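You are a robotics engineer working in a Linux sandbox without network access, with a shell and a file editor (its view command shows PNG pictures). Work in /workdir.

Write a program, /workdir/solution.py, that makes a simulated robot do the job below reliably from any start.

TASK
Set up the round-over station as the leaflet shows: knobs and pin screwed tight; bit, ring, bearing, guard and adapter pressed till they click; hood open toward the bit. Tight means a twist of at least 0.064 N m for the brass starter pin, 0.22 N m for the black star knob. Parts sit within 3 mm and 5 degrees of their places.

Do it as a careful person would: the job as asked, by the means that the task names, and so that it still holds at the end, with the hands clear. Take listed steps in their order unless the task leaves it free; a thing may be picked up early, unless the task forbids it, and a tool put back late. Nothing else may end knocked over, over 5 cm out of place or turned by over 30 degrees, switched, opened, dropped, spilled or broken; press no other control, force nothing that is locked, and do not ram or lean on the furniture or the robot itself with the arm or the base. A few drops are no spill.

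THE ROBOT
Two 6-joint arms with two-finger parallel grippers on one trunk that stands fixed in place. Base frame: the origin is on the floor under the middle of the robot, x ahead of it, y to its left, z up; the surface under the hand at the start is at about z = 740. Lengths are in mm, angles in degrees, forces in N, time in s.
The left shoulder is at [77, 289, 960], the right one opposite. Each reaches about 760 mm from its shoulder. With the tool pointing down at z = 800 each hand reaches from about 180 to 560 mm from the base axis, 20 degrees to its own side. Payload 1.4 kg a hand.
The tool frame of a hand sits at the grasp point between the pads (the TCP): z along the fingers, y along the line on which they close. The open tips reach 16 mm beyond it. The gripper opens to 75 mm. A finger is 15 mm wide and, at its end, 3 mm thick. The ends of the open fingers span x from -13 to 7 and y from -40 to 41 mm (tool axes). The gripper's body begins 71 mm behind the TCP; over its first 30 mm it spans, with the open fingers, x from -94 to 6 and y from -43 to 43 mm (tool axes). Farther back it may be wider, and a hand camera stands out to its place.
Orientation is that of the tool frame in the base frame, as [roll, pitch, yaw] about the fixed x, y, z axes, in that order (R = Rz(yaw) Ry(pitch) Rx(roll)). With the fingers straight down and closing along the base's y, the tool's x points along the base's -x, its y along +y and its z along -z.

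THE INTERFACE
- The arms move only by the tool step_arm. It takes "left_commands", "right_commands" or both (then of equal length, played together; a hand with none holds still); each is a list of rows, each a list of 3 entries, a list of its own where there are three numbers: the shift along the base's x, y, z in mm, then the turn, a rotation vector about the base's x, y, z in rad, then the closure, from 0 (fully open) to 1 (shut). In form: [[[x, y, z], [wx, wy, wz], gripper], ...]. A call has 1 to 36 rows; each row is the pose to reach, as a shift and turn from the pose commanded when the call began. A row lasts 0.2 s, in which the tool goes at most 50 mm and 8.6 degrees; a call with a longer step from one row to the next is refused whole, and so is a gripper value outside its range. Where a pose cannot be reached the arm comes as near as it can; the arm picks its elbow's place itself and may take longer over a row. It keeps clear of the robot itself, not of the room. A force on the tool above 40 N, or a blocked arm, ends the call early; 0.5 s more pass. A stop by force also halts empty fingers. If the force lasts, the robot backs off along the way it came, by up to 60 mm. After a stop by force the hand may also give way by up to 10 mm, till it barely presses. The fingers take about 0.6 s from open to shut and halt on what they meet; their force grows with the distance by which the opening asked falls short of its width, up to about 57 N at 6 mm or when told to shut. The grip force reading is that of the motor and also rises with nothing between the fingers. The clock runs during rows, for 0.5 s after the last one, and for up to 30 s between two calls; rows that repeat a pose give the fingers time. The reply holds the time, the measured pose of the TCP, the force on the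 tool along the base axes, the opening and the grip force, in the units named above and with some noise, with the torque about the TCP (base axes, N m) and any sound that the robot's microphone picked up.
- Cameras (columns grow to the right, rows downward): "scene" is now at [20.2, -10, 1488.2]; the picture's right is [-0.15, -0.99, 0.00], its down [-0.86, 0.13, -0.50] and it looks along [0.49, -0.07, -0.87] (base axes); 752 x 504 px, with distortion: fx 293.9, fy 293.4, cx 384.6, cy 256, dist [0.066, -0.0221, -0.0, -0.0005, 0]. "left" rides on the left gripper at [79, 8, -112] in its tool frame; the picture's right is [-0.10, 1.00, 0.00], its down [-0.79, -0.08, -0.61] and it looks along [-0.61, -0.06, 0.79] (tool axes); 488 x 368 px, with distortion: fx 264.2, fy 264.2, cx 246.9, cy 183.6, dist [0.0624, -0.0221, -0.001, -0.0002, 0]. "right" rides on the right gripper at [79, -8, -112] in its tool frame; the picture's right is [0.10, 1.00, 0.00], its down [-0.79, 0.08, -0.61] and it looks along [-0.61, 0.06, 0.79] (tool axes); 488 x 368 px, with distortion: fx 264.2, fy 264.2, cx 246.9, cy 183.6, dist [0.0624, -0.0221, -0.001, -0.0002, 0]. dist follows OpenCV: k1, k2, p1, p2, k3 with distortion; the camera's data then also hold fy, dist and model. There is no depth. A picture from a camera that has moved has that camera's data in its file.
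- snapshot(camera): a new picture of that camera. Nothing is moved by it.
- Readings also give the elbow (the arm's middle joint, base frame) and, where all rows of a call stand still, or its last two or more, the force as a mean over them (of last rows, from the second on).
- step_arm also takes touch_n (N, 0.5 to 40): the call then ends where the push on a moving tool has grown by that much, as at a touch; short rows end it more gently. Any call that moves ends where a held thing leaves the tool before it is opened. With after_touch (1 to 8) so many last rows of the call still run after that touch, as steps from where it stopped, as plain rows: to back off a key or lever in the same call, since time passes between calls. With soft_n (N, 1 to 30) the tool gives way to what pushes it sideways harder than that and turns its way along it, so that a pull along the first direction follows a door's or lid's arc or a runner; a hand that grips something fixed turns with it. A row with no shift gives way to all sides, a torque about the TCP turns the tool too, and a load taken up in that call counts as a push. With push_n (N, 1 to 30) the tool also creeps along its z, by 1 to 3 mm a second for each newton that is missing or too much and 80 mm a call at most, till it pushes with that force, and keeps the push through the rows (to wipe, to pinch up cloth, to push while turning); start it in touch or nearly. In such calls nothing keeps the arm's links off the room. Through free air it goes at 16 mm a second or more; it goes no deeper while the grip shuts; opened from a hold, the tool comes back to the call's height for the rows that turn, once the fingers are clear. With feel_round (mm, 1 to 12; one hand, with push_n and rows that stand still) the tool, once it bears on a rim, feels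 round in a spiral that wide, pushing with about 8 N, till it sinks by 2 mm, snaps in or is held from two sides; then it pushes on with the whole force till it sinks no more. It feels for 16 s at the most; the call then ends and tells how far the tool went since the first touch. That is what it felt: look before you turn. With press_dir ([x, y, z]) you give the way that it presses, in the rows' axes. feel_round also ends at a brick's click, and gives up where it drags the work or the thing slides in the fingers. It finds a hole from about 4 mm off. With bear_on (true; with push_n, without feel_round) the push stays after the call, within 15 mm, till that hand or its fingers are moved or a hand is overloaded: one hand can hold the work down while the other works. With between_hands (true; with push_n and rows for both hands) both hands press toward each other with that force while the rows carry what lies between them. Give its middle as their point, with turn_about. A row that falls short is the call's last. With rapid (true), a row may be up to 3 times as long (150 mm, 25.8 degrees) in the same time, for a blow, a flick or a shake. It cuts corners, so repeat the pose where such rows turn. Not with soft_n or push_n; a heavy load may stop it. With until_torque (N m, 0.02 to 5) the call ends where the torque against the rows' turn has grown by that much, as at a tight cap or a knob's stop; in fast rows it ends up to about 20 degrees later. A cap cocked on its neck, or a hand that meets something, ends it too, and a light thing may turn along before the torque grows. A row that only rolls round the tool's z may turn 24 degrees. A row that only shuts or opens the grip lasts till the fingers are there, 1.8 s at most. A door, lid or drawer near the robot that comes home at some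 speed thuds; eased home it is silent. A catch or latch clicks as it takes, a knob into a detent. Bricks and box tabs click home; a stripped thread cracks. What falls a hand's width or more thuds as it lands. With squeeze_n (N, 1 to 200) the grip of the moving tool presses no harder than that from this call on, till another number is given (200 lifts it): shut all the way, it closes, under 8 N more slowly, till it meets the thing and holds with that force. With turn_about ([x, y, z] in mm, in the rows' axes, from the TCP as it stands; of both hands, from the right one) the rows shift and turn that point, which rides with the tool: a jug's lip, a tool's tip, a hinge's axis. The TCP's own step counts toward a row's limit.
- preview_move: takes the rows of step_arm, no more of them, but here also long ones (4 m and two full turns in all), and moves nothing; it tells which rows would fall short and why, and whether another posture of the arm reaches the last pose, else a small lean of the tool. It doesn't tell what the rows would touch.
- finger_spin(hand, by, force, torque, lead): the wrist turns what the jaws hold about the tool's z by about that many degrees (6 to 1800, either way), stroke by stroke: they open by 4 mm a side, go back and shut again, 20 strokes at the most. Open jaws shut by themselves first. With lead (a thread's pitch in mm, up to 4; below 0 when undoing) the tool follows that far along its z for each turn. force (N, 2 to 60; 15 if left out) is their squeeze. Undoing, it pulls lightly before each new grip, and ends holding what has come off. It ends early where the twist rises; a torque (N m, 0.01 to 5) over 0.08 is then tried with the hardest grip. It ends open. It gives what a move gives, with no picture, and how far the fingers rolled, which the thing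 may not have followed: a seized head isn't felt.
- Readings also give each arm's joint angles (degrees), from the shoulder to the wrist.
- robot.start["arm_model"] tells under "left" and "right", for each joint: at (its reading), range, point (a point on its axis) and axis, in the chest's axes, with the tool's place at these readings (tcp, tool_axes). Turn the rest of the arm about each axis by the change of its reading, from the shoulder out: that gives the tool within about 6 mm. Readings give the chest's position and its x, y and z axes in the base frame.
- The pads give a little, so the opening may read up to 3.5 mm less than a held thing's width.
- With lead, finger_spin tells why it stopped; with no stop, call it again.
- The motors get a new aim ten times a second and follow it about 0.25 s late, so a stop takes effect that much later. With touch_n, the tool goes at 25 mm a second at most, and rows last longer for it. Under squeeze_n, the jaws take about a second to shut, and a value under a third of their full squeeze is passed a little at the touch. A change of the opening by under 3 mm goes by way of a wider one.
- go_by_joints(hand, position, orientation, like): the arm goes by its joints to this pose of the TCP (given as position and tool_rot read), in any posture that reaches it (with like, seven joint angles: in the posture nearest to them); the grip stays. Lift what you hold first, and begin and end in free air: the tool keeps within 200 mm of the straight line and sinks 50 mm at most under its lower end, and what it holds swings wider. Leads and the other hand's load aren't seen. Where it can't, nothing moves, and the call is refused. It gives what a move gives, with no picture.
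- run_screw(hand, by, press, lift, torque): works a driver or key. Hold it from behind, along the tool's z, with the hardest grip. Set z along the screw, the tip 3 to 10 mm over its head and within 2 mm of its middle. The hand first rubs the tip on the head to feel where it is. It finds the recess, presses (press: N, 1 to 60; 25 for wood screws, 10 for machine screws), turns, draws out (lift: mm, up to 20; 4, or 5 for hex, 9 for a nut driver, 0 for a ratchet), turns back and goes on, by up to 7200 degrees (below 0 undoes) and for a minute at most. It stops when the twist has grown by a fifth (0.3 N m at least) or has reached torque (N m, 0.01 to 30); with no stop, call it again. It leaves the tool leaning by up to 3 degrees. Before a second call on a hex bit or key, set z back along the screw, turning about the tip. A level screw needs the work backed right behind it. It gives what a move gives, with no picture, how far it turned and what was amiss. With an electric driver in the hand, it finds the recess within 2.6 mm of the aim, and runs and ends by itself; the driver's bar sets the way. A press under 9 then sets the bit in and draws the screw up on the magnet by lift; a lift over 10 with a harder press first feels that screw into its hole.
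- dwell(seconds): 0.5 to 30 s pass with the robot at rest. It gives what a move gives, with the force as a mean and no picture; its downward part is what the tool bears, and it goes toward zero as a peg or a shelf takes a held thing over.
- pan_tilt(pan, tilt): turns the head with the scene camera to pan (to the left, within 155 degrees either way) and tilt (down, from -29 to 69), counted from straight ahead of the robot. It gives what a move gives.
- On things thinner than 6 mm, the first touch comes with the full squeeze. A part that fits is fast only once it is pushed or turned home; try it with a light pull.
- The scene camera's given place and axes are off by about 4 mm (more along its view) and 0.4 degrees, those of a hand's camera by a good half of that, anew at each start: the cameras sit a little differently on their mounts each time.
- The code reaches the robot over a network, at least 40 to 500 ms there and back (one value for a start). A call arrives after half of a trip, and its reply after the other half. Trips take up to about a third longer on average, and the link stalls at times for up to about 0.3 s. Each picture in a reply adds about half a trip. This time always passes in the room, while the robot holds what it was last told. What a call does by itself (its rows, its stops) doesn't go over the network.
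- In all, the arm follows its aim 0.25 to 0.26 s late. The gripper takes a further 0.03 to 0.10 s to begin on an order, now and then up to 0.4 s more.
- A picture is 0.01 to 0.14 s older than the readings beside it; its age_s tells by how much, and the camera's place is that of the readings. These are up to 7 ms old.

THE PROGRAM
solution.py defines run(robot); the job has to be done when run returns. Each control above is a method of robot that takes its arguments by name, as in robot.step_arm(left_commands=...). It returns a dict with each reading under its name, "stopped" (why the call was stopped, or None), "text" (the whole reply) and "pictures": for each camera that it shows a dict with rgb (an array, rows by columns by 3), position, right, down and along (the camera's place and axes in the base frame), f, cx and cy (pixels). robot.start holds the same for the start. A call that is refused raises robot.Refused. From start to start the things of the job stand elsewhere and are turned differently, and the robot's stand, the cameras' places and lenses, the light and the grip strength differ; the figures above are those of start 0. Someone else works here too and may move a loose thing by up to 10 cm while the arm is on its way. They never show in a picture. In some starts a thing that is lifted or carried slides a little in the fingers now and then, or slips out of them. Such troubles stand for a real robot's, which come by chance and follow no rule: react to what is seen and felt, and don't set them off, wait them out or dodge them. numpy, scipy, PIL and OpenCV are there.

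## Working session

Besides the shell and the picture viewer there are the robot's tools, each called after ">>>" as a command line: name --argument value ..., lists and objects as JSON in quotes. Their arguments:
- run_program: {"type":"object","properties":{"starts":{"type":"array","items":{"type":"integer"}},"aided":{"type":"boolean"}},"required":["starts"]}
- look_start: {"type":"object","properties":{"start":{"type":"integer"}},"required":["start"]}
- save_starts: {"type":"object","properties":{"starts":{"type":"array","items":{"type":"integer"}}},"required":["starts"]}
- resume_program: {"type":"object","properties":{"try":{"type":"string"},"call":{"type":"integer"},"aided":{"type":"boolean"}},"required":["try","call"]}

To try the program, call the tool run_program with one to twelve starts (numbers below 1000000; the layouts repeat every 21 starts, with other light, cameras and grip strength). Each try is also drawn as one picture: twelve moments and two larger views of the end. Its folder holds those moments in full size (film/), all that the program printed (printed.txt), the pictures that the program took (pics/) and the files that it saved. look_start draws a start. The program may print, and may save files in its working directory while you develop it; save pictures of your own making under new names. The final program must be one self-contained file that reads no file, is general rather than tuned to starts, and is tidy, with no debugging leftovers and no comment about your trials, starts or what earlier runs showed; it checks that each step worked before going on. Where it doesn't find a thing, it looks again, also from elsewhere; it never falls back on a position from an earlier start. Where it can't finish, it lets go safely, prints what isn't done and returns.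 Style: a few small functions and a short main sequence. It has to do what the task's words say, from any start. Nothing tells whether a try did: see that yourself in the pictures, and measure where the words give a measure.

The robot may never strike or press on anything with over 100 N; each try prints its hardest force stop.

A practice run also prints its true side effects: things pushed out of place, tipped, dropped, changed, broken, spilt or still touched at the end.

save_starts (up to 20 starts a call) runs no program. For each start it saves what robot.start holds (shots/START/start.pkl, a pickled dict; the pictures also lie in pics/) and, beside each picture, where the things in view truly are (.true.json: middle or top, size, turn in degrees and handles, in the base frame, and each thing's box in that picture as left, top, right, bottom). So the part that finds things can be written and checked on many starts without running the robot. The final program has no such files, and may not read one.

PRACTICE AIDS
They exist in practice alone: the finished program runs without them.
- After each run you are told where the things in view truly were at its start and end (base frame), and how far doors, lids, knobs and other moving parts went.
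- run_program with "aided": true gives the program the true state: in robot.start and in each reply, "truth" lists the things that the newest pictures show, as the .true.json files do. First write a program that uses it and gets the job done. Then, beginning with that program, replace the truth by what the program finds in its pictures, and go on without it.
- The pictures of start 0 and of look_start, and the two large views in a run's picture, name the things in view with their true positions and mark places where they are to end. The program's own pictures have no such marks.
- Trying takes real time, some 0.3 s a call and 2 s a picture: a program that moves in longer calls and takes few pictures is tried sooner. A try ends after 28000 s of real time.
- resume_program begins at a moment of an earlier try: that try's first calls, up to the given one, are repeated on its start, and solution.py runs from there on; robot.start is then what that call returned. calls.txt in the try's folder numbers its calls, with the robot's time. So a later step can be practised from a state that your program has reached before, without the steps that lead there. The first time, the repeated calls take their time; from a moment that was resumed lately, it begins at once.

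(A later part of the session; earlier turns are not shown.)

```bash
cd /workdir; cat src/s4_motion.py src/s5_plan.py
```

```text
# ---------------------------------------------------------------- looking and moving

def tool(x, y, z, yaw=0.0, pitch=0.0):
    """A tool pose; with pitch, the wrist leans back toward the hand's camera."""
    return at(x, y, z, yaw) @ pose(turn=(0, -pitch, 0)) @ DOWN


def raised(T, height):
    return at(z=height) @ T


def between(A, B, share):
    return moved(A, step_between(A, B) * share)


@lru_cache
def hand_points(opening):
    """Points on the outside of the gripper, its camera and the wrist, in the tool frame."""
    points = []
    for side in (-1, 1):
        for solid in FINGERS[side]:
            for share in np.linspace(0, 1, 4, endpoint=False):
                front, back, inner, rear = solid.corners[:4] * (1 - share) + solid.corners[4:] * share
                points += [p + (0, side * opening / 2, 0) for p in (back, inner, *np.linspace(front, rear, 4))]
    half = max(45, opening / 2 + 28)
    points += product(np.linspace(-94, 10, 5), np.linspace(-half, half, 5), (-71, -101))
    points += product((55, 80, 105), (-30, 0, 30), (-88, -112, -140))
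    points += [(x - 44, y, z) for x, y in disc(36)[::10] for z in (-130, -170, -210)]
    return np.array(points)


@lru_cache
def thing_points(name):
    """Points all over a part, some millimetres apart."""
    faces = [face for solid in SHAPES[kind_of(name)] for face in solid.corners[ConvexHull(solid.corners).simplices]]
    points = np.vstack([corners_of(name)] + [line(face[i - 1], face[i])[:, :3] for face in faces for i in range(3)])
    points = points[np.argsort(-norm(points - centre_of(name), axis=1))]
    return points[np.unique((points / 7).round(), axis=0, return_index=True)[1]]


def eased(path, pace):
    """Rows along a path that start and end gently."""
    lengths = [max(norm(step[:3]), norm(step[3:]) / DEG * 4.5) for step in map(step_between, path, path[1:])]
    along = np.r_[0, np.cumsum(lengths)] + np.arange(len(path)) * 1e-6
    time = np.linspace(0, 1, int(1.4 * along[-1] / pace) + 3)[1:]
    marks = np.interp(along[-1] * (time - .6 * np.sin(2 * np.pi * time) / (2 * np.pi)), along, range(len(path)))
    return [between(path[int(m)], path[min(int(m) + 1, len(path) - 1)], m % 1) for m in marks]


def strides(A, B, most):
    """Poses from A on to B, at most so many mm apart."""
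    step = step_between(A, B)
    n = int(max(norm(step[:3]) / most, norm(step[3:]) / DEG / min(.4 * most, 8))) + 1
    return [moved(A, step * (i + 1) / n) for i in range(n)]


def within_reach(hand, T):
    """That pose, or the nearest one that the arm reaches: lower, or along the line from the arm's foot."""
    if joint_room(joints_for(hand, T)) > 2 * DEG:
        return T
    inward = unit(np.array([60, 300 * side_of(hand), T[2, 3]]) - T[:3, 3])
    shifts = np.array(list(product(range(-60, 160, 5), (0, 10, 25, 50, 100))))
    poses = np.tile(T, (len(shifts), 1, 1))
    poses[:, :3, 3] += shifts @ [inward, (0, 0, -1)]
    return poses[(np.minimum(joint_room(joints_for(hand, poses)), 2 * DEG) - abs(shifts) @ (1e-5, 3e-5)).argmax()]


def strain(hand, poses, obstacles, opening, lifts=(0, 45), margin=14):
    """How awkward tool poses are, with the lifts over them: infinite if out of reach or in collision."""
    q, points = np.array([joints_for(hand, raised(poses, lift)) for lift in lifts]), hand_points(opening)
    room, gap = joint_room(q).min(0) / DEG, np.full(len(poses), -1.0)
    fine = (room > 0) & (abs(q[..., 5]).max(0) < 113 * DEG)
    gap[fine] = gaps_at(obstacles, poses[fine], points, np.clip(norm(points, axis=1) / 7 - 5, 0, margin))
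    cost = 6 / (np.maximum(gap, -.5) + 1.5) + 12 / (abs(room) + 2) + .3 * abs(q[0, :, 4] - np.pi / 2)
    return np.where(gap > -.5, cost, np.inf)


class Cell:
    """The robot, with what it knows of the room."""

    def __init__(self, robot):
        self.robot, self.world, self.sounds = robot, World(), ""
        self.take(robot.start)
        self.aim, self.closure = dict(self.world.read), dict.fromkeys(HANDS, 0.0)
        for hand in HANDS:
            mount = inv(self.world.read[hand]) @ camera_pose(robot.start["pictures"][hand])
            self.world.put(hand + " camera", hand, mount, doubt(1.3, 2.6, .2, .2))

    def take(self, reply):
        self.reply, self.sounds = reply, self.sounds + (reply.get("heard") or "")
        for hand in HANDS:
            turn = Rotation.from_euler("xyz", reply[hand + "_tool_rot"], degrees=True).as_rotvec()
            joints = np.delete(reply[hand + "_joint angles"], 2) * DEG
            self.world.note_arm(hand, pose(reply[hand + "_position"], turn), joints)
            self.world.opening[hand] = reply[hand + "_opening"]

    def held(self, hand):
        return [name for name in self.world.things if self.world.parent[name] == hand]

    def force(self, hand):
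        return np.array(self.reply.get(hand + "_mean force", self.reply[hand + "_wrist_force"]))

    def latched(self):
        """A catch snaps as it takes, and pops as it comes undone."""
        return self.sounds.rfind("snap") > self.sounds.rfind("pop")

    def snapshot(self, camera):
        data = self.robot.snapshot(camera=camera)["pictures"][camera]
        if camera == "scene":
            self.world.put("scene camera", None, camera_pose(data), doubt(3, 6, .4, .4))
        self.picture = Picture(data, camera)
        return self.picture

    def look(self, hand, name=None, base="plate"):
        """Fit the plate, a base and a part to a new picture; returns how well each shows."""
        picture, world, shares = self.snapshot(hand), self.world, {}
        if not self.held(hand) and world.opening[hand] > 30:
            fit(world, picture, [hand])
        apart = world.family(name) if name else []
        for fixed in ("plate", "holder"):
            if fixed in ("plate", world.root(base), name and world.root(name)):
                changes = [partial(world.loosen, hand + " slack", k * SLACK) for k in (3, 6)]
                names = [other for other in world.family(fixed) if other not in apart]
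                shares[fixed] = best_fit(world, picture, names, .62, changes)
        if name:
            shares[name] = best_fit(world, picture, apart, .72 if self.held(hand) else .62, second_thoughts(world, name))
        return shares

    def send(self, hand, poses, hold=1, **options):
        """Run the hand through these commanded poses. Returns why it stopped early, if it did."""
        poses = [T for pair in zip([self.aim[hand], *poses], poses) for T in strides(*pair, 45)] + [poses[-1]] * hold
        for first in range(0, len(poses), 36):
            part = poses[first:first + 36]
            steps = [step_between(self.aim[hand], T) for T in part]
            rows = [[step[:3].tolist(), step[3:].tolist(), self.closure[hand]] for step in steps]
            self.take(self.robot.step_arm(**{hand + "_commands": rows}, **options))
            stop = self.reply["stopped"] or ("out of reach" if "out of reach" in self.reply["text"] else None)
            self.aim[hand] = self.world.read[hand] if stop or "push_n" in options else part[-1]
            for name in self.held(hand):
                if self.world.opening[hand] < 4 or "left the tool" in (stop or ""):
                    self.world.attach(name, None, NUDGED)
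                    raise Lost(f"the {name} slipped out of the fingers")
            if stop and (self.reply["stopped"] or distance(self.aim[hand], poses[-1]) > 12):
                return stop
        return None

    def shift(self, hand, step, pace=6, hold=1, **options):
        """Move by a step from the commanded pose, at so many mm a row."""
        step = np.pad(np.array(step, float), (0, 6 - len(step)))
        return self.send(hand, strides(self.aim[hand], moved(self.aim[hand], step), pace), hold, **options)

    def jaws(self, hand, opening, sink=0):
        self.closure[hand] = float(np.clip(1 - opening / 75, 0, 1))
        return self.send(hand, [raised(self.aim[hand], -sink)], 2)

    def reading_for(self, hand, T):
        """What the hand's pose reads when it truly is at T."""
        q = joints_for(hand, within_reach(hand, T))
        return moved(T, -self.world.arm_error(hand, error_basis(hand, q)))

    def route(self, hand, goal, height):
        """Commanded poses: up to that height, across by the joints, and down to the goal."""
        ends = [self.aim[hand], self.reading_for(hand, goal)]
        tops = [within_reach(hand, raised(T, max(0, height - T[2, 3]))) for T in ends]
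        a, b = (joints_for(hand, T) for T in tops)
        across = []
        for share in np.linspace(0, 1, int(abs(b - a).max() / (2 * DEG)) + 2):
            T = chain(hand, a + (b - a) * share)[0]
            across.append(within_reach(hand, raised(T, max(0, between(*tops, share)[2, 3] - T[2, 3]))))
        return [ends[0], *strides(ends[0], tops[0], 15)], across, [tops[1], *strides(tops[1], ends[1], 15)]

    def travel(self, hand, goal, pace=26):
        """Go to a pose through free air, as low as the things on the way allow."""
        world, held = self.world, self.held(hand)
        if distance(self.aim[hand], world.read[hand]) > 6:
            self.aim[hand] = world.read[hand]
        points = np.vstack([hand_points(round(max(world.opening[hand], 75 * (1 - self.closure[hand]))))[::2]]
                           + [carry(inv(world.pose(hand)) @ world.pose(name), thing_points(name)) for name in held])
        obstacles, error, routes = world.scene([hand, *held]), world.pose(hand) @ inv(world.read[hand]), []
        for height in np.arange(min(goal[2, 3], self.aim[hand][2, 3]), 1030, 14):
            legs = self.route(hand, goal, height)
            path = np.concatenate(legs)
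            gaps = gaps_at(obstacles, error @ path, points)
            ends = [np.maximum(0, norm(path[:, :2, 3] - T[:2, 3], axis=1) - 10) / 3 for T in (path[0], path[-1])]
            routes.append(((gaps - np.minimum(16, np.minimum(gaps[0] + ends[0], gaps[-1] + ends[1]) - 3)).min(), legs))
            if routes[-1][0] > 0:
                break
        stop = self.send(hand, [T for leg in max(routes, key=lambda route: route[0])[1] for T in eased(leg, pace)], 4)
        if stop:
            raise Trouble(f"the {hand} hand stopped on its way: {stop}")

    def park(self, hand):
        aside = tool(250, 440 * side_of(hand), 1000)
        if norm(self.miss(hand, aside)[:3]) > 30:
            self.travel(hand, aside)

    def miss(self, name, goal):
        return step_between(self.world.pose(name), goal)

    def nudge(self, hand, name, step, pace=4, **options):
        """Move the hand so that its tool, or the part in it, makes a step."""
        now, grip = self.world.pose(name), self.world.pose(hand)
        return self.shift(hand, step_between(grip, moved(now, step) @ inv(now) @ grip), pace, 2, **options)
# ---------------------------------------------------------------- the leaflet's steps, and how to grip for them

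# A part rests on a base. It meets its guide `entry` higher, coming from `aside` along x with a `lean` about y,
# and ends `short` of its rest until it is screwed or pressed home.
Place = namedtuple("Place", "base rest entry aside lean short", defaults=(0, 0, 0, 0))
SEATS = {
    "bit": Place("plate", at(0, 0, -33.8), 22.4, short=3),
    "ring": Place("plate", at(0, 0, -6.4), 6.4, short=4),
    "bearing": Place("bit", at(0, 0, 40.3), 9.1, short=3),
    "pin": Place("plate", at(-50, -65), 9, short=6),
    "fence": Place("plate", at(68), 15.5),
    "left knob": Place("plate", at(68, 100, 5.7), 9.8, short=6),
    "right knob": Place("plate", at(68, -100, 5.7), 9.8, short=6),
    "hood": Place("fence", at(-11.9), 5.7, aside=14, lean=2.3 * DEG),
    "adapter": Place("hood", at(0, 0, 35), 19, short=3),
    "right featherboard": Place("fence", at(-49.4, -92, 49.9), 9, aside=-4, lean=.8 * DEG),
    "left featherboard": Place("fence", at(-49.4, 92, 49.9), 9, aside=-4, lean=.8 * DEG),
    "guard": Place("fence", at(-49.4, 0, 49.9), 9, short=3),
}
PRESSED = ("bit", "bearing", "adapter", "guard")  # in the grip; the ring is pressed with the fingertips
THREADS = {"pin": (.16, 1.0), "knob": (.4, 1.5)}  # the twist to reach (N m), and degrees a row for the last stroke


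class Grip:
    """Where the fingers take a part, in its frame: their width, how low their tips go, how far they overlap it.

    A spare grip only serves to bring a fallen part into a better pose.
    """

    def __init__(self, width, low, pad, yaws=(0,), x=0, ys=(0,), spare=False):
        self.width, self.low, self.pad, self.yaws, self.x, self.ys, self.spare = width, low, pad, yaws, x, ys, spare
        self.wide, self.loose = round(min(75, width + 16)), round(width + 8)

    def tool_on_part(self, yaw, pitch, y, pad):
        T = tool(self.x, y, self.low, yaw, pitch) @ at(-.5 + .36 * pad, 0, -16 + .93 * pad)
        lowest = carry(T, np.array([(6.5, 0, 16), (-5, 0, 16), (-13, 0, 8)]))[:, 2].min()
        return raised(T, max(self.low - lowest, .9 * pad))


ALL_ROUND, ALONG, ACROSS = degrees(-180, 168, 12), degrees(0, 180, 180), degrees(90, 270, 180)
GRIPS = {
    "bit": [Grip(32.4, 27.5, 4), Grip(12.7, 10, 6, spare=True)],
    "ring": [Grip(55.4, 2.5, 2)],
    "bearing": [Grip(19, .5, 4)],
    "pin": [Grip(13.6, 13, 8), Grip(13.6, 2, 4, spare=True)],
    "knob": [Grip(34, 39, 9), Grip(17.4, 18, 8, spare=True)],
    "adapter": [Grip(34.4, 28, 9), Grip(39.2, 4, 8, spare=True)],
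    "hood": [Grip(31.6, 38, 8, degrees(-180, 165, 15)), Grip(58.8, 16, 8, ALONG, spare=True),
             Grip(56, 27, 7, ACROSS, spare=True)],
    "fence": [Grip(18, 29, 11, ACROSS, -49.4, (0, -15, 15, -30, 30))],
    "featherboard": [Grip(22.2, 13, 8, ALONG), Grip(16.2, 13, 8, ACROSS)],
    "guard": [Grip(50, 4, 7, ALONG), Grip(17.1, 6, 6, ACROSS), Grip(50, 1, 6, ALONG, spare=True)],
}
Move = namedtuple("Move", "name hand grip hold opening start place end final", defaults=(None, None, False))


@lru_cache
def holds_of(kind, grip):
    """The tool poses on a part in which the hand keeps off the rest of it, and how insecure each is."""
    pitches = degrees(-180, 170, 10) if grip.spare else degrees(-130, 130, 5)
    options = list(product(grip.yaws, pitches, grip.ys, {grip.pad, min(grip.pad, 4)}))
    holds = np.array([grip.tool_on_part(*option) for option in options])
    costs = np.array([abs(y) / 30 + (grip.pad - pad) + 8 * grip.spare for _, _, y, pad in options])
    free = gaps_at([(at(), SHAPES[kind])], holds, hand_points(grip.loose)) > 0
    return holds[free], costs[free]


def spins_of(kind, T, tight):
    """The turns about its own axis that are worth trying for a part at a pose."""
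    if kind not in ROUND:
        return np.zeros(1)
    if abs(T[2, 2]) > .85:
        return ALL_ROUND
    return np.arctan2(T[2, 1], T[2, 0]) + np.add.outer(ALONG, degrees(-24 * tight, 24 * tight, 12)).ravel()


def rate(world, name, T, shunned, seat=False, tight=False):
    """For each hand, grip and hold: the cost of having the part at a pose, and the best turn for it there.

    In a tight spot the hand does without its margins, and the fingers open less.
    """
    kind, obstacles, costs = kind_of(name), world.scene([*world.family(name), *HANDS]), []
    spins = spins_of(kind, T, tight)
    for hand, grip in product(HANDS, GRIPS[kind]):
        holds, insecure = holds_of(kind, grip)
        tools = np.array([T @ at(yaw=spin) for spin in spins]) @ holds[:, None]
        pitch, roll = np.arcsin(np.clip(-tools[..., 2, 0], -1, 1)) / DEG, abs(tools[..., 2, 1])
        cost = insecure[:, None] / 2 + abs(pitch - 8) / 24 + np.maximum(abs(pitch) - 35, 0) / 5 + 4 * roll + 14 * tight
        cost += sum(4 * (norm((tools - other) * (1, 1, 1, .004), axis=(-2, -1)) < .35) for other in shunned)
        fine = (tools[..., 2, 2] < -.45) & (roll < .45 + .2 * tight) & ~(seat & (grip.spare | (pitch < -43)))
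        if tilt_of(T) > 80 * DEG:
            fine[fine] = gaps_at([(T, SHAPES[kind])], raised(tools[fine], 20), hand_points(grip.loose)) > 0
        cost[~fine] = np.inf
        if fine.any():
            opening = grip.loose if seat or tight else grip.wide
            cost[fine] += strain(hand, tools[fine], obstacles, opening, margin=0 if tight else 14)
        costs.append(cost)
    costs = np.vstack(costs)
    short_strokes = 25 / np.maximum(np.isfinite(costs).sum(1) - 3, .1) * (seat and kind in THREADS)
    return costs.min(1) + short_strokes, spins[costs.argmin(1)]


def has_room(world, name, place, margin):
    points = carry(world.pose(place.base) @ place.rest, thing_points(name))
    return clearance(world.scene(["table", *world.family(name), *HANDS]), points).min() > margin


def homes(world, name):
    """The free places on the holder and the station that are made for such a part."""
    places = [Place("holder", rest, 14) for other, rest in ON_HOLDER.items() if kind_of(other) == kind_of(name)]
    places += [seat for other, seat in SEATS.items() if kind_of(other) == kind_of(name)]
    twins = [other for other in SEATS if other != name and kind_of(other) == kind_of(name)]
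    gap = lambda place, twin: norm(world.pose(twin)[:2, 3] - (world.pose(place.base) @ place.rest)[:2, 3])
    return [place for place in places if all(gap(place, twin) > 30 for twin in twins)]


def table_spots(world, name):
    """Free spots on the table in front of the robot, the nearest to its middle first."""
    spots = sorted(product((270, 310), range(-300, 301, 25)), key=lambda spot: abs(spot[1]))
    others = world.scene(["table", *world.family(name), *HANDS])
    return [spot for spot in spots if clearance(others, carry(at(*spot, TABLE + 15), circle(0, 0, 30, 0)[:, :3])).min() > 20]


def stopovers(world, name):
    """Places where a part can be set down to be gripped anew."""
    kind, T = kind_of(name), world.pose(name)
    if name == "fence":
        x, y = T[:2, 3]
        places = [Place("table", at(a, b, 0, yaw_of(T) - turn))
                  for a, b, turn in product(np.arange(370, x + 40, 30), (y + 10, y + 40, y + 70), degrees(0, 30, 15))]
        return [place for place in places if has_room(world, name, place, 12)]
    places = [place for place in homes(world, name) if place is not SEATS[name] or kind in THREADS]
    spots = table_spots(world, name)
    for spot, stance in product(spots[:1] + sorted(spots, key=lambda spot: norm(spot - T[:2, 3]))[:1], stances(kind)):
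        yaws = degrees(0, 0 if kind in ROUND and abs(stance[2, 2]) > .99 else 330, 30)
        places += [Place("table", at(*spot, 0, yaw) @ stance) for yaw in yaws]
    return places


def righted(world, move, spot):
    """The cost of setting a part down as upright as the move's hold allows, and that move. The part will tip over."""
    name, table = move.name, world.pose("table")
    ends = [tool(0, 0, 0, *pair) for pair in product(degrees(-90, 90, 30), degrees(-60, 60, 12))] @ inv(move.hold)
    ends[:, :3, 3] = (*spot, 0) - ends[:, :3, :3] @ centre_of(name)
    ends[:, 2, 3] = -(corners_of(name) @ ends[:, 2, :3].T).min(0)
    costs = strain(move.hand, table @ ends @ move.hold, world.scene([name, *HANDS]), move.grip.wide)
    costs += np.arccos(np.clip(ends[:, 2, 2], -1, 1)) / (3 * DEG)
    place = Place("table", ends[costs.argmin()])
    return costs.min() if has_room(world, name, place, 10) else np.inf, move._replace(place=place, end=place.rest)


def next_move(world, name, shunned):
    """The move into the part's seat or, if no grip serves for that, to the best stopover on the way.

    It keeps away from the shunned tool poses if it can.
    """
    kind, parent, places = kind_of(name), world.parent[name] or "table", [SEATS[name]]
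    rated = lambda place, *how: rate(world, name, raised(world.pose(place.base) @ place.rest, place.short), shunned, *how)
    start = Place(parent, inv(world.pose(parent)) @ world.pose(name), 14)
    takes, take_spins = map(np.array, zip(rated(start), rated(start, False, True)))
    holds = [(hand, grip, T) for hand, grip in product(HANDS, GRIPS[kind]) for T in holds_of(kind, grip)[0]]
    moves = [Move(name, hand, grip, at(yaw=take_spins[tight, h]) @ T, grip.loose if tight else grip.wide, start)
             for h, ((hand, grip, T), tight) in enumerate(zip(holds, takes.argmin(0)))]
    takes, take_spins = takes.min(0), np.choose(takes.argmin(0), take_spins)
    ratings = [rated(places[0], True)]
    if (takes + ratings[0][0]).min() > 15:
        places += stopovers(world, name)
        ratings += [rated(place) for place in places[1:]]
    sets, set_spins = map(np.array, zip(*ratings))
    onward = np.r_[0, np.full(len(places) - 1, np.inf)]
    risks = [8 + place.entry / 4 + 10 * (tilt_of(place.rest) > DEG) for place in places[1:]]
    for _ in range(3):
        onward[1:] = (sets[1:] + (sets + onward[:, None]).min(0)).min(1) + risks
    total = takes + sets + onward[:, None]
    p, h = np.unravel_index(total.argmin(), total.shape)
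    if np.isfinite(total[p, h]):
        return moves[h]._replace(place=places[p], end=places[p].rest @ at(yaw=set_spins[p, h] - take_spins[h]), final=p == 0)
    last_resorts = [(takes[h], *righted(world, moves[h], spot))
                    for spot in table_spots(world, name)[:1] for h in np.flatnonzero(np.isfinite(takes))]
    take, cost, move = min(last_resorts, key=lambda resort: resort[0] + resort[1], default=(0, np.inf, None))
    if np.isinf(cost):
        raise Trouble(f"no grip brings the {name} to its place")
    return move
```

```bash
cd /workdir; cat src/s1_shapes.py; cat dev/debug.py dev/lib.py dev/tr.py dev/ov.py dev/zo.py; ls . dev
```

```text
"""Sets up the round-over station as its leaflet shows.

Every thing has a small solid model. Its edges are fitted to each picture, and one
Kalman filter joins these fits to the places of the things, the seat of a part in the
fingers and the errors of the arms and cameras. Lengths are in mm, angles in rad.
"""
from collections import namedtuple
from contextlib import suppress
from functools import lru_cache, partial
from itertools import product

import cv2
import numpy as np
from numpy.linalg import inv, norm
from scipy.ndimage import grey_closing
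from scipy.spatial import ConvexHull
from scipy.spatial.transform import Rotation

TABLE, NOWHERE = 740.0, -1000.0
HANDS = ("left", "right")
DEG = np.pi / 180


class Trouble(Exception):
    """A step did not work."""


class Lost(Trouble):
    """A part is not where it was thought to be."""


# ---------------------------------------------------------------- poses

def pose(shift=(0, 0, 0), turn=(0, 0, 0)):
    T = np.eye(4)
    T[:3, :3], T[:3, 3] = Rotation.from_rotvec(turn).as_matrix(), shift
    return T


def at(x=0.0, y=0.0, z=0.0, yaw=0.0):
    return pose((x, y, z), (0, 0, yaw))


def moved(T, step):
    """T shifted and turned about its own origin, along the base axes."""
    out = pose(T[:3, 3] + step[:3], step[3:])
    out[:3, :3] = out[:3, :3] @ T[:3, :3]
    return out


def step_between(A, B):
    """The step for which moved(A, step) is B."""
    return np.r_[B[:3, 3] - A[:3, 3], Rotation.from_matrix(B[:3, :3] @ A[:3, :3].T).as_rotvec()]


def distance(A, B, lever=100):
    """How far two poses differ, with their turn counted at the end of a lever."""
    return norm(step_between(A, B) * np.repeat((1, lever), 3))


def carry(T, points):
    return points @ T[:3, :3].T + T[:3, 3]


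def adjoint(T):
    R = T[:3, :3]
    return np.block([[R, np.cross(T[:3, 3], R.T).T], [np.zeros((3, 3)), R]])


def yaw_of(T):
    return np.arctan2(T[1, 0], T[0, 0])


def tilt_of(T):
    return np.arccos(np.clip(T[2, 2], -1, 1))


def degrees(first, last, gap):
    return np.arange(first, last + .1, gap) * DEG


def unit(v):
    return v / (norm(v, axis=-1, keepdims=True) + 1e-12)


# ---------------------------------------------------------------- solids

def line(a, b, gap=3.0):
    """Samples (place and direction) of a straight edge."""
    a, b = np.array(a, float), np.array(b, float)
    length = norm(b - a)
    n = int(max(1, min(length / gap, 8 + length / 10)))
    return np.c_[a + np.outer((np.arange(n) + .5) / n, b - a), np.tile(unit(b - a), (n, 1))]


def loop(outline, z):
    corners = np.c_[outline, np.full(len(outline), z)]
    return np.vstack([line(a, b) for a, b in zip(corners, np.roll(corners, -1, 0))])


def circle(x, y, r, z):
    a = np.linspace(0, 2 * np.pi, int(10 + 2 * r), endpoint=False)
    return np.c_[x + r * np.cos(a), y + r * np.sin(a), z + 0 * a, -np.sin(a), np.cos(a), 0 * a]


class Solid:
    """A convex piece with its colour, its edges, upright bores (x, y, radius) and a rounded side (outline, low, high)."""

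    def __init__(self, corners, colour, edges=(), bores=(), barrel=None):
        self.corners = np.array(corners, float)
        self.colour, self.bores, self.barrel = colour, bores, barrel
        self.edges = np.vstack([*edges, np.zeros((0, 6))])
        hull = ConvexHull(self.corners)
        self.planes = np.unique(hull.equations.round(5), axis=0)
        self.volume = hull.volume - sum(np.pi * r * r for _, _, r in bores) * np.ptp(self.corners[:, 2])
        self.middle = (self.corners.max(0) + self.corners.min(0)) / 2
        self.radius = norm(self.corners - self.middle, axis=1).max()

    def edges_from(self, eye):
        """The edges, with the two flanks of a rounded side as that eye sees them."""
        if not self.barrel:
            return self.edges
        outline, low, high = self.barrel
        bearings = np.angle((outline - eye[:2]) @ (1, 1j) / ((self.middle - eye)[:2] @ (1, 1j)))
        flanks = outline[[bearings.argmin(), bearings.argmax()]]
        return np.vstack([self.edges] + [line((*p, low), (*p, high), 2) for p in flanks])


def slab(outline, low, high):
    return [(*p, z) for p in outline for z in (low, high)]


def rectangle(x0, x1, y0, y1):
    return [(x0, y0), (x1, y0), (x1, y1), (x0, y1)]


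def box(x0, x1, y0, y1, low, high, colour, bores=(), marks=()):
    outline = rectangle(x0, x1, y0, y1)
    edges = [loop(outline, low), loop(outline, high), *marks]
    edges += [line((*p, low), (*p, high)) for p in outline] + [circle(*b, high) for b in bores]
    return Solid(slab(outline, low, high), colour, edges, bores)


def rod(r, low, high, colour, bore=0, x=0, y=0, top=None):
    rims = [circle(x, y, r, low), circle(x, y, top or r, high)]
    bores, barrel = [(x, y, bore)] if bore else [], (rims[0][:, :2], low, high)
    return Solid(np.vstack(rims)[:, :3], colour, rims + [circle(*b, high) for b in bores], bores, barrel)


def disc(r):
    return circle(0, 0, r, 0)[:, :2]


METAL = (np.nan,) * 3
WHITE, BLACK, DARK, GREY = (175, 182, 185), (25, 26, 29), (48, 50, 53), (58, 65, 72)
WOOD, BOARD, BRASS, SLATE = (165, 145, 110), (115, 88, 58), (120, 92, 34), (105, 115, 120)
YELLOW, ORANGE, RED, BLUE = (158, 128, 32), (175, 82, 30), (152, 51, 46), (31, 58, 112)
CHERRY = (145, 100, 72)


def plate_shape():
    """From the middle of the recess, at the top; x points away from the robot."""
    arrow = [(0, 110.3), (-6.9, 96.1), (-2.2, 96.1), (-2.2, 76.8), (2.2, 76.8), (2.2, 96.1), (6.9, 96.1)]
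    marks = [circle(x, y, 4, 0) for x in (-62.5, 133.5) for y in (-137.8, 137.8)]
    marks += [loop(np.add(arrow, (-54.5, 0)), 0), circle(0, 0, 28, -6.4)]
    foot = rectangle(-74.3, 144.8, -149.5, 149.5)
    return [box(-74.6, 145.1, -149.8, 149.8, -6.4, 0, WHITE, [(0, 0, 28), (-50, -64.9, 3.1)], marks),
            Solid(slab(foot, -39.8, -6.4), BLACK, [loop(foot, -39.8)], [(0, 0, 28)]),
            Solid(slab(disc(28), -30, -6.4), BLACK, [circle(0, 0, 21.7, -6.4)], [(0, 0, 21.7)]),
            rod(12.2, -30, -11.4, METAL, 5.6),
            rod(3, 0, 15.5, METAL, x=68, y=100), rod(3, 0, 15.5, METAL, x=68, y=-100)]


def holder_shape():
    return [box(-120, 120, -80, 80, 0, 18, WOOD, [(-95, 48, 6.9), (-95, 0, 3.5)]),
            rod(21, 18, 26, CHERRY, x=23, y=40), rod(6, 18, 23.2, CHERRY, x=-95, y=-48),
            box(40.2, 54.2, -62.2, -18.2, 18, 38, CHERRY),
            *[box(92.3, 106.3, y - 30, y + 30, 18, 46, CHERRY) for y in (-41, 41)],
            *[rod(2.5, 18, 26, METAL, x=-41, y=y) for y in (-40, 40)]]


def bit_shape():
    solids = [rod(6.35, 0, 25.4, METAL), rod(2.9, 40.3, 49.2, METAL)]
    angles = np.array([-85, -65, -45, -25, -5, 15, 35, 55, 78]) * DEG
    radii = np.array([11.3, 11.5, 12.1, 13.8, 15.9, 16.2, 16.2, 16.2, 16.2])
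    for side in (1, -1):
        rim = side * np.c_[radii * np.cos(angles), radii * np.sin(angles)]
        edges = [line((*p, z), (*q, z)) for k, z in ((1, 25.4), (1, 33.6), (.6, 40.3))
                 for p, q in zip(k * rim[:-1], k * rim[1:])] + [line((*rim[-1], 25.4), (*rim[-1], 33.6), 2)]
        rim = np.vstack([rim, -rim[:1]])
        solids += [Solid(slab(rim, 25.4, 33.6), YELLOW, edges, barrel=(rim, 25.4, 33.6)),
                   Solid(slab(.6 * rim, 33.6, 40.3), YELLOW)]
    return solids


def ring_shape():
    """Its underside has a bevel."""
    rims = [circle(0, 0, r, z) for r, z in ((27.9, 6.15), (27.9, 1.5), (26.7, 0), (17.9, 0), (17.9, 6.6))]
    return [Solid(np.vstack(rims)[:, :3], RED, rims, [(0, 0, 17.9)], (disc(27.9), 1.5, 6.15))]


def knob_shape():
    a = np.linspace(0, 2 * np.pi, 40, endpoint=False)
    star = np.c_[np.cos(a), np.sin(a)] * (14.55 + 2.55 * np.cos(5 * a))[:, None]
    edges = [loop(star, 41.4), loop(star, 55.5), circle(0, 0, 3.5, 55.5)]
    lobes = [Solid(slab(np.roll(star, 3 - 8 * i, 0)[:7], 41.4, 55.5), DARK) for i in range(5)]
    return [rod(8.7, 0, 41.4, DARK), Solid(slab(disc(12), 41.4, 55.5), DARK, edges), *lobes]


def fence_shape():
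    """From the middle between its two holes, at the underside."""
    bridge = [line((x, -29.7, z), (x, 29.7, z)) for x in (16.6, 26.4) for z in (0, 5.7)]
    solids = [box(-58.4, -40.5, -140, 140, 28.4, 49.9, METAL),
              Solid(slab(rectangle(16.6, 26.4, -29.7, 29.7), 0, 5.7), METAL, bridge)]
    for s in (-1, 1):
        solids += [box(-58.4, -40.5, s * 22.2, s * 140, 0, 28.4, BOARD),
                   box(-40.5, 26.4, s * 29.7, s * 140, 0, 5.7, METAL, [(0, s * 100, 3.3)])]
        solids += [rod(2.95, 49.9, 58.9, METAL, x=-49.4, y=s * y) for y in (14, 72, 112)]
    return solids


def hood_shape():
    """Open toward -x."""
    outer, inner = rectangle(-28, 28, -29.4, 29.4), rectangle(-28, 24.5, -25.9, 25.9)
    edges = [loop(outer, 35), loop(outer + inner[::-1], 1.5), line((*inner[0], 32.4), (*inner[3], 32.4))]
    edges += [line((*p, 1.5), (*p, 35)) for p in outer] + [line((*p, 1.5), (*p, 32.4)) for p in inner[::3]]
    walls = rectangle(-28, 28, -29.4, -25.9), rectangle(-28, 28, 25.9, 29.4), rectangle(24.5, 28, -29.4, 29.4)
    return [Solid(slab(outer, 32.4, 35), GREY, edges), rod(16.1, 37, 53.7, GREY, 12.7),
            *[Solid(slab(wall, 0, 32.4), GREY) for wall in walls]]


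def feather_shape():
    """From the middle between its two holes, at the underside of the bar; so is the guard."""
    sides = [y - k for y in 27.6 - 5.65 * np.arange(11) for k in (0, 3.1)]
    edges = [line((-18.4, y, -7), (-18.4, y + 5.6, -27.7), 7) for y in sides]
    edges += [line((-18.4, y + 5.6, -27.7), (-18.4, y + 2.5, -27.7)) for y in sides[::2]]
    comb = [(x, y + k, z) for x in (-18.4, -10) for y in sides[::21] for k, z in ((0, -7), (5.6, -27.7))]
    return [box(-9.2, 8, -33.5, 33.5, 0, 9.7, YELLOW, [(0, -20, 3.1), (0, 20, 3.1)]), Solid(comb, YELLOW, edges),
            box(-18.4, -9.2, -33.5, 33.5, -7, 9.7, YELLOW), box(-9, 8.2, -11.3, 11.3, 9.2, 27, YELLOW)]


def guard_shape():
    return [box(-9.9, 8, -25.2, 25.2, 0, 17.7, ORANGE, [(0, -14, 3.1), (0, 14, 3.1)]),
            box(-51, -9.9, -25.4, 25.4, 0, 3.7, ORANGE), box(-54, -51, -25.4, 25.4, -19.4, 3.7, ORANGE)]


def leaflet_shape():
    corners = np.array([(0, -210, 0), (0, 210, 0), (149, 210, 258), (149, -210, 258)], float)
    edges = [line(a, b) for a, b in zip(corners, np.roll(corners, -1, 0))]
    return [Solid([*corners, *(corners + (3, 0, 0))], WHITE, edges)]


def finger_shape(side):
    """One finger in the tool frame, with the gripper shut."""
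    sections = [[(front, side * outer, z), (back, side * inner, z), (front, side * inner, z),
                 (back, side * (.3 * inner + .7 * outer), z)]
                for z, front, back, inner, outer in ((16, 5.1, -4, 0, 2.95), (8, 6.25, -12.5, 0, 3.55),
                                                     (-9, 5, -25.6, .3, 7.3), (-26, 6.4, -42.8, 1.8, 12.5),
                                                     (-44, 6.2, -56, 2, 20.4), (-72, 8, -85, 2, 27))]
    solids = []
    for i, (a, b) in enumerate(zip(sections, sections[1:])):
        edges = [line(a[k], b[k], 1.5) for k in (0, 1) if i < 4] + ([line(a[2], a[0], .9)] if i == 0 else [])
        solids.append(Solid(a + b, (55, 55, 60), edges))
    return solids


SHAPES = {
    "table": [Solid(slab(rectangle(100, 950, -620, 900), -20, 0), SLATE)],
    "stand": [Solid(slab(rectangle(-90, 186, -425, 425), 830, 890), BLACK),
              *[Solid(slab(rectangle(0, 135, y - 65, y + 65), 890, 1010), BLACK) for y in (-300, 300)]],
    "plate": plate_shape(), "leaflet": leaflet_shape(), "holder": holder_shape(),
    "bit": bit_shape(), "ring": ring_shape(),
    "pin": [rod(6.8, -.2, 29.6, BRASS, top=6.2), rod(2.6, -7.4, -.2, BRASS)],
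    "bearing": [rod(9.7, .2, 7.4, METAL, 8.5), rod(8.5, .2, 7.4, DARK, 4.8), rod(4.8, .2, 7.4, METAL)],
    "knob": knob_shape(), "featherboard": feather_shape(), "guard": guard_shape(),
    "fence": fence_shape(), "hood": hood_shape(),
    "adapter": [rod(19.6, 0, 20.3, BLUE), rod(17.2, 20.3, 44.9, BLUE, 13.3)],
    "palm": [Solid(slab(rectangle(-94, 10, -68, 68), -101, -55), DARK)],
}
FINGERS = {side: finger_shape(side) for side in (-1, 1)}
ON_HOLDER = {
    "bit": at(-95, 48, 4), "pin": at(-95, 0, 18), "bearing": at(-95, -48, 23.2), "ring": at(23, 40, 26),
    "left knob": at(-41, 40, 18, -.31), "right knob": at(-41, -40, 18, -.31), "guard": at(47.2, -40.2, 38),
    "left featherboard": at(99.3, 41, 46), "right featherboard": at(99.3, -41, 46),
}
ROUND, FLAT = ("bit", "ring", "bearing", "pin", "knob", "adapter"), ("ring", "bearing")


def kind_of(name):
    return name.split()[-1]


def corners_of(name):
    return np.vstack([solid.corners for solid in SHAPES[kind_of(name)]])


def centre_of(name):
    solids = SHAPES[kind_of(name)]
    return np.average([solid.middle for solid in solids], 0, [solid.volume for solid in solids])


@lru_cache
def stances(kind):
    """The poses in which a part rests steadily on a level surface, with its centre over the origin."""
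    spins, found = degrees(0, 330 * (kind == "bit"), 30), []
    points = np.vstack([carry(at(yaw=spin), corners_of(kind) - centre_of(kind)) for spin in spins])
    rocked = np.c_[np.cos(degrees(0, 330, 30)), np.sin(degrees(0, 330, 30)), np.full(12, 2.5)]
    up = lambda T: tilt_of(T) if kind in ROUND else T[2, :3]
    for *normal, depth in sorted(ConvexHull(points).equations, key=lambda plane: -plane[3]):
        T = pose((0, 0, -depth), Rotation.align_vectors([(0, 0, -1)], [normal])[0].as_rotvec())
        steady = (points @ T[:3, :3].T @ unit(rocked).T).min(0).max() < depth + .1
        if steady and (kind not in FLAT or T[2, 2] > -.3) and all(norm(up(T) - up(other)) > .3 for other in found):
            found.append(T @ at(*-centre_of(kind)))
    return found




# ======== development harness
import pickle, time, zlib, base64, traceback, sys
np.set_printoptions(precision=1, suppress=True, linewidth=200)
LOG = []; NCALL = [0]; OUT = open('trace.txt', 'w'); TRIALS = []
def ps(T): return '(%.1f %.1f %.1f y%.1f t%.1f)' % (*T[:3, 3], yaw_of(T) / DEG, tilt_of(T) / DEG)
def ms(m): return '[%.1f %.1f %.1f|%.1f %.1f %.1f]' % (*m[:3], *m[3:] / DEG)
def fs(f): return '[%.0f %.0f %.0f]' % tuple(f)
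def say(*a): _print('#%d' % NCALL[0], *a, file=OUT, flush=True)
_print = print
def print(*a, **k): _print(*a, **k); say('PRINT', *a)
class Recorder:
    def __init__(s, robot): s.robot = robot; s.start = robot.start; s.Refused = robot.Refused
    def __getattr__(s, name):
        def call(**kw):
            r = getattr(s.robot, name)(**kw); NCALL[0] += 1
            keep = dict(r); keep['pictures'] = {c: dict(p, rgb=cv2.imencode('.jpg', p['rgb'], [1, 97, cv2.IMWRITE_JPEG_SAMPLING_FACTOR, 0x111111])[1]) for c, p in (r.get('pictures') or {}).items()}
            LOG.append(dict(n=NCALL[0], call=name, kw=kw, reply=keep))
            odd = [l for l in r['text'].split('\n') if l.split(':')[0] not in r and 'joints allow' not in l] if name != 'snapshot' else []
            odd += [k[:12] + ' ' + str(r[k])[-100 if 'reach' in k else 0:][:100 if 'reach' in k else 70] for k in r if (k in ('heard', 'stopped') or 'out of reach' in k) and r[k]]
            if odd: say('    !', ' / '.join(odd)[:260])
            return r
        return call
def truth_of(word):
    return ' '.join('<%d %d %d y%d t%d>' % (*t['centre'], (t['yaw'] + 270) % 360 - 180, t['tilt']) for t in (LOG[-1]['reply'].get('truth') or []) if word in t['name'].split()[-1])
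def world_now(w):
    s = w.saved(); s['P'] = s['P'].astype(np.float32); return s
def _after(owner, name, then, first=None):
    f = getattr(owner, name) if owner else globals()[name]
    def g(*a, **k):
        if first: first(*a, **k)
        r = f(*a, **k); then(r, *a, **k); return r
    setattr(owner, name, g) if owner else globals().__setitem__(name, g)
def _looked(shares, cell, hand, name=None, base=None):
    wanted = [name] if name else []
    w = cell.world; LOG[-1].update(world=world_now(w), shares=shares)
    say('  look', 'plate %.2f' % shares.get('plate', np.nan) + (' holder %.2f' % shares['holder'] if 'holder' in shares else ''), *['%s %.2f %s %s' % (n, shares.get(n, np.nan), ps(w.pose(n)), truth_of(kind_of(n))) for n in wanted])
_after(Cell, 'look', _looked)
def _snapped(pic, cell, camera): LOG[-1].update(before=world_now(cell.world)); LOG[-1]['world'] = LOG[-1]['before']
_after(Cell, 'snapshot', _snapped)
def _nudged(r, cell, hand, name, *a, **k):
    goal = sys._getframe(2).f_locals.get('goal'); say('    v', ms(-cell.miss(name, goal())) if goal else '', fs(cell.force(hand)))
_after(Cell, 'nudge', _nudged)
def _jaws(r, cell, hand, opening, *a):
    if sys._getframe(2).f_code.co_name != 'screw' or opening == 0: say('  jaws', '%.1f' % cell.world.opening[hand], fs(cell.force(hand)))
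_after(Cell, 'jaws', _jaws)
def _sent(r, cell, hand, *a, **k):
    if 'until_torque' in k or 'push_n' in k: say('    swing' if 'until_torque' in k else '  push', k.get('until_torque') or k.get('push_n'), ps(cell.world.pose(hand) @ DOWN), fs(cell.force(hand)), '<%.2f %.2f %.2f>' % tuple(cell.reply[hand + '_wrist_torque']))
_after(Cell, 'send', _sent)
_after(None, 'evidence', lambda r, world, picture, name: TRIALS.append((r[0] * (2 - 1 / (r[1] + .001)) * r[2], r[1], r[2], world.pose(name))))
def _searched(r, world, picture, name, *a, **k):
    LOG[-1].update(world=world_now(world)); best = []
    for t in sorted(TRIALS, key=lambda t: -t[0]):
        if all(norm(step_between(t[3], b[3]) * [1, 1, 1, 20, 20, 20]) > 10 for b in best): best.append(t)
    TRIALS.clear(); say('search', name, r, ps(world.pose(name)), truth_of(kind_of(name)), ' '.join('%d/%.2f/%.2f/%d,%d,y%d,t%d' % (a, s, l, *T[:2, 3], yaw_of(T) / DEG, tilt_of(T) / DEG) for a, s, l, T in best[:3]))
_after(None, 'search', _searched)
def _moving(cell, m):
    w = cell.world; say('MOVE', m.name, m.hand, ps(w.pose(m.name) @ m.hold @ DOWN), '>', m.place.base, m.final, ps(end_of(w, m) @ m.hold @ DOWN))
_after(None, 'carry_out', lambda *a: 0, _moving)
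_after(None, 'takes_thread', lambda r, cell, move: say('  thread', r, fs(cell.force(move.hand)), '%.1f' % cell.world.pose(move.hand)[2, 3]))
_after(None, 'wall_shading', lambda r, w, p, T: r and say('  wall', ps(T), '%.2f' % r))
for _n in ('insert', 'press', 'screw', 'let_go', 'leave', 'locate', 'withdraw', 'put_down'):
    _after(None, _n, lambda *a, **k: 0, lambda *a, _n=_n, **k: say(' ', _n))
_mount = mount
def mount(cell, name):
    if STOP == name: raise SystemError('stop')
    say('== checkpoint', name); return _mount(cell, name)
_run = run
def run(robot):
    t = time.process_time()
    try: _run(Recorder(robot)); say('END cpu %.0f' % (time.process_time() - t))
    except Exception: e = traceback.format_exc(); say('FAILED', e.strip().split('\n')[-1] if 'Trouble' in e[-150:] else e[-1200:]); _print(e[-100:])
    finally: pickle.dump(LOG, open('log.pkl', 'wb'))
import os; os.environ['OMP_NUM_THREADS']='1'; os.environ['OPENBLAS_NUM_THREADS']='1'
import sys,pickle,time,glob,json
sys.path.insert(0,'/workdir/dev')
for f in sorted(glob.glob('/workdir/src/s[0-9]*.py')): exec(compile(open(f).read(),f,'exec'))
from mont import mont
np.set_printoptions(precision=1,suppress=True,linewidth=200)
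def tool_of(r,h): return pose(r[h+'_position'],Rotation.from_euler('xyz',r[h+'_tool_rot'],degrees=True).as_rotvec())
def q_of(r,h): return np.radians(np.delete(r[h+'_joint angles'],2))
def overlay(world,pic,scale=2,names=None,gamma=1):
    im=cv2.resize(pic.rgb,None,fx=scale,fy=scale,interpolation=cv2.INTER_CUBIC).clip(0,255)
    im=(255*(im/255)**gamma).astype(np.uint8)
    e=Edges(world,pic,names or [n for n in world.things if n!='table']+list(HANDS),world.scene(),9000)
    for p,m in zip(e.pixels,e.normals):
        t=m[::-1]*(1,-1)*0.5; a=((p+t+.5)*scale-.5)*16; b=((p-t+.5)*scale-.5)*16
        cv2.line(im,tuple(a.astype(int)),tuple(b.astype(int)),(0,255,0),1,cv2.LINE_AA,4)
    return im
def ps(T): return '(%.1f %.1f %.1f y%.1f t%.1f)'%(*T[:3,3],yaw_of(T)/DEG,tilt_of(T)/DEG)

def load(run): return pickle.load(open(sorted(glob.glob('/workdir/runs/%s*'%run))[0]+'/log.pkl','rb'))
def picture_of(l):
    cam=l['kw']['camera']; d=dict(l['reply']['pictures'][cam])
    if d['rgb'].ndim<3: d['rgb']=cv2.imdecode(d['rgb'],1)
    return Picture(d,cam)
# tr.py run [first last] [-v]: compact trace
import sys,glob,re
a=[x for x in sys.argv[1:] if x!='-v']; full='-v' in sys.argv
lines=open(sorted(glob.glob('/workdir/runs/%s*'%a[0]))[0]+'/trace.txt').read().split('\n')
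def num(x):
    if x.isdigit(): return int(x)
    return int([l for l in lines if 'checkpoint '+x in l or 'MOVE '+x in l][0].split()[0][1:])
lo=num(a[1]) if len(a)>1 else 0; hi=num(a[2]) if len(a)>2 else 1e9; n=0; out=[]
for l in lines:
    m=re.match(r'#(\d+)',l); n=int(m.group(1)) if m else n
    if lo<=n<=hi and 'checkpoint' not in l: out.append(re.sub(r' +',' ',l).replace('-0]','0]').replace('-0 ','0 '))
if not full:
    kind=lambda l:(l.split()+['',''])[1]
    o=[]
    for i,l in enumerate(out):
        nxt=kind(out[i+1]) if i+1<len(out) else ''
        if kind(l)=='v' and nxt=='v': continue
        if kind(l) in('swing','jaws','!') and 'heard' not in l and any(kind(x)=='jaws' for x in out[i+1:i+3]) and any(kind(x)=='swing' for x in out[i+1:i+3]): continue
        o.append(l)
    out=o
print('\n'.join(x[:200] for x in out))
# ov.py run n1,n2,.. [cols scale crop] : overlays
from lib import *
L=load(sys.argv[1]); N={l['n']:l for l in L}
if len(sys.argv)<3:
    for l in L:
        if 'shares' in l: print(l['n'],l['kw']['camera'][0],' '.join('%s:%.2f'%(''.join(x[:3] for x in k.split()),v) for k,v in l['shares'].items() if v==v))
    sys.exit()
ns=eval('[%s]'%sys.argv[2]); cols=int(sys.argv[3]) if len(sys.argv)>3 else 3; sc=float(sys.argv[4]) if len(sys.argv)>4 else 1.3; crop=eval(sys.argv[5]) if len(sys.argv)>5 else None
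ims=[]
for n in ns:
    l=N[abs(n)]; cam=l['kw']['camera']; pic=picture_of(l)
    if 'world' in l and n>0: w=World(); vars(w).update(l['world']); im=overlay(w,pic,sc,gamma=.8)
    else: im=cv2.resize((255*(pic.rgb/255)**.8).astype(np.uint8),None,fx=sc,fy=sc,interpolation=cv2.INTER_CUBIC)
    if crop: im=im[int(crop[0]*sc):int(crop[1]*sc),int(crop[2]*sc):int(crop[3]*sc)]
    ims.append(im[::-1,::-1].copy() if cam!='scene' else im)
mont(ims,cols,labels=ns)
# zo.py name radius run:n run:-n ... zoomed crops about a thing
from lib import *
name=sys.argv[1].replace('_',' '); r=int(sys.argv[2]); ims=[]; C={}
for a in sys.argv[3:]:
    run,ns=a.split(':')
    if run not in C: C[run]={l['n']:l for l in load(run)}
    for n in eval('[%s]'%ns):
        l=C[run][abs(n)]; pic=picture_of(l); w=World(); vars(w).update(l['world']); sc=200/r
        p=pic.pixels(carry(inv(w.pose(pic.frame))@w.pose(name),centre_of(name)))
        im=overlay(w,pic,sc,gamma=.75) if n>0 else cv2.resize((255*(pic.rgb/255)**.75).astype(np.uint8),None,fx=sc,fy=sc,interpolation=cv2.INTER_CUBIC)
        ims.append((cv2.getRectSubPix(im,(400,400),tuple(map(float,(p+.5)*sc)))[::-1,::-1].copy(),'%s %d'%(run[-3:],n)))
mont([i for i,_ in ims],4,labels=[l for _,l in ims])
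.:
dev
pics
runs
shots
solution.py
src
start0

dev:
a.py
att.py
ba1.py
ba2.pkl
ba2.py
base.py
bitset.py
build.py
c_ad.py
c_bit.py
c_fb.py
c_hood.py
c_knob.py
c_pin.py
c_ring.py
c_ring2.py
c_ring3.py
cal.py
cam.py
col.py
core.py
d1.py
debug.py
e1.py
e2.py
e3.py
e4.py
e5.py
e6.py
e6h.py
e7.py
e8.py
e9.py
ed.py
exp2.py
exp3.py
exp4.py
fb.py
fing.pkl
fing.py
fing2.py
geo.py
h.py
hs.py
hv.py
ins.py
kin.py
lag.py
lay.py
lay2.py
lay3.py
lib.py
mkd.sh
mkset.py
mont.py
moved.py
mv.py
oor.py
ov.py
pre.py
scr.py
se.py
sheet.py
show.py
slid.py
so.py
src_v1
src_v2
src_v3
src_v4
src_v5
src_v6
src_v7
survey.py
t1.py
t2.py
t3.py
t4.py
t5.py
t6.py
tr.py
zo.py
```

```bash
cd /workdir/dev; python3 tr.py 027_start203 ring bearing -v | head -120
```

```text
Traceback (most recent call last):
  File "/workdir/dev/tr.py", line 8, in <module>
    lo=num(a[1]) if len(a)>1 else 0; hi=num(a[2]) if len(a)>2 else 1e9; n=0; out=[]
                                        ~~~^^^^^^
  File "/workdir/dev/tr.py", line 7, in num
    return int([l for l in lines if 'checkpoint '+x in l or 'MOVE '+x in l][0].split()[0][1:])
               ~~~~~~~~~~~~~~~~~~~~~~~~~~~~~~~~~~~~~~~~~~~~~~~~~~~~~~~~~~~~^^^
IndexError: list index out of range
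```

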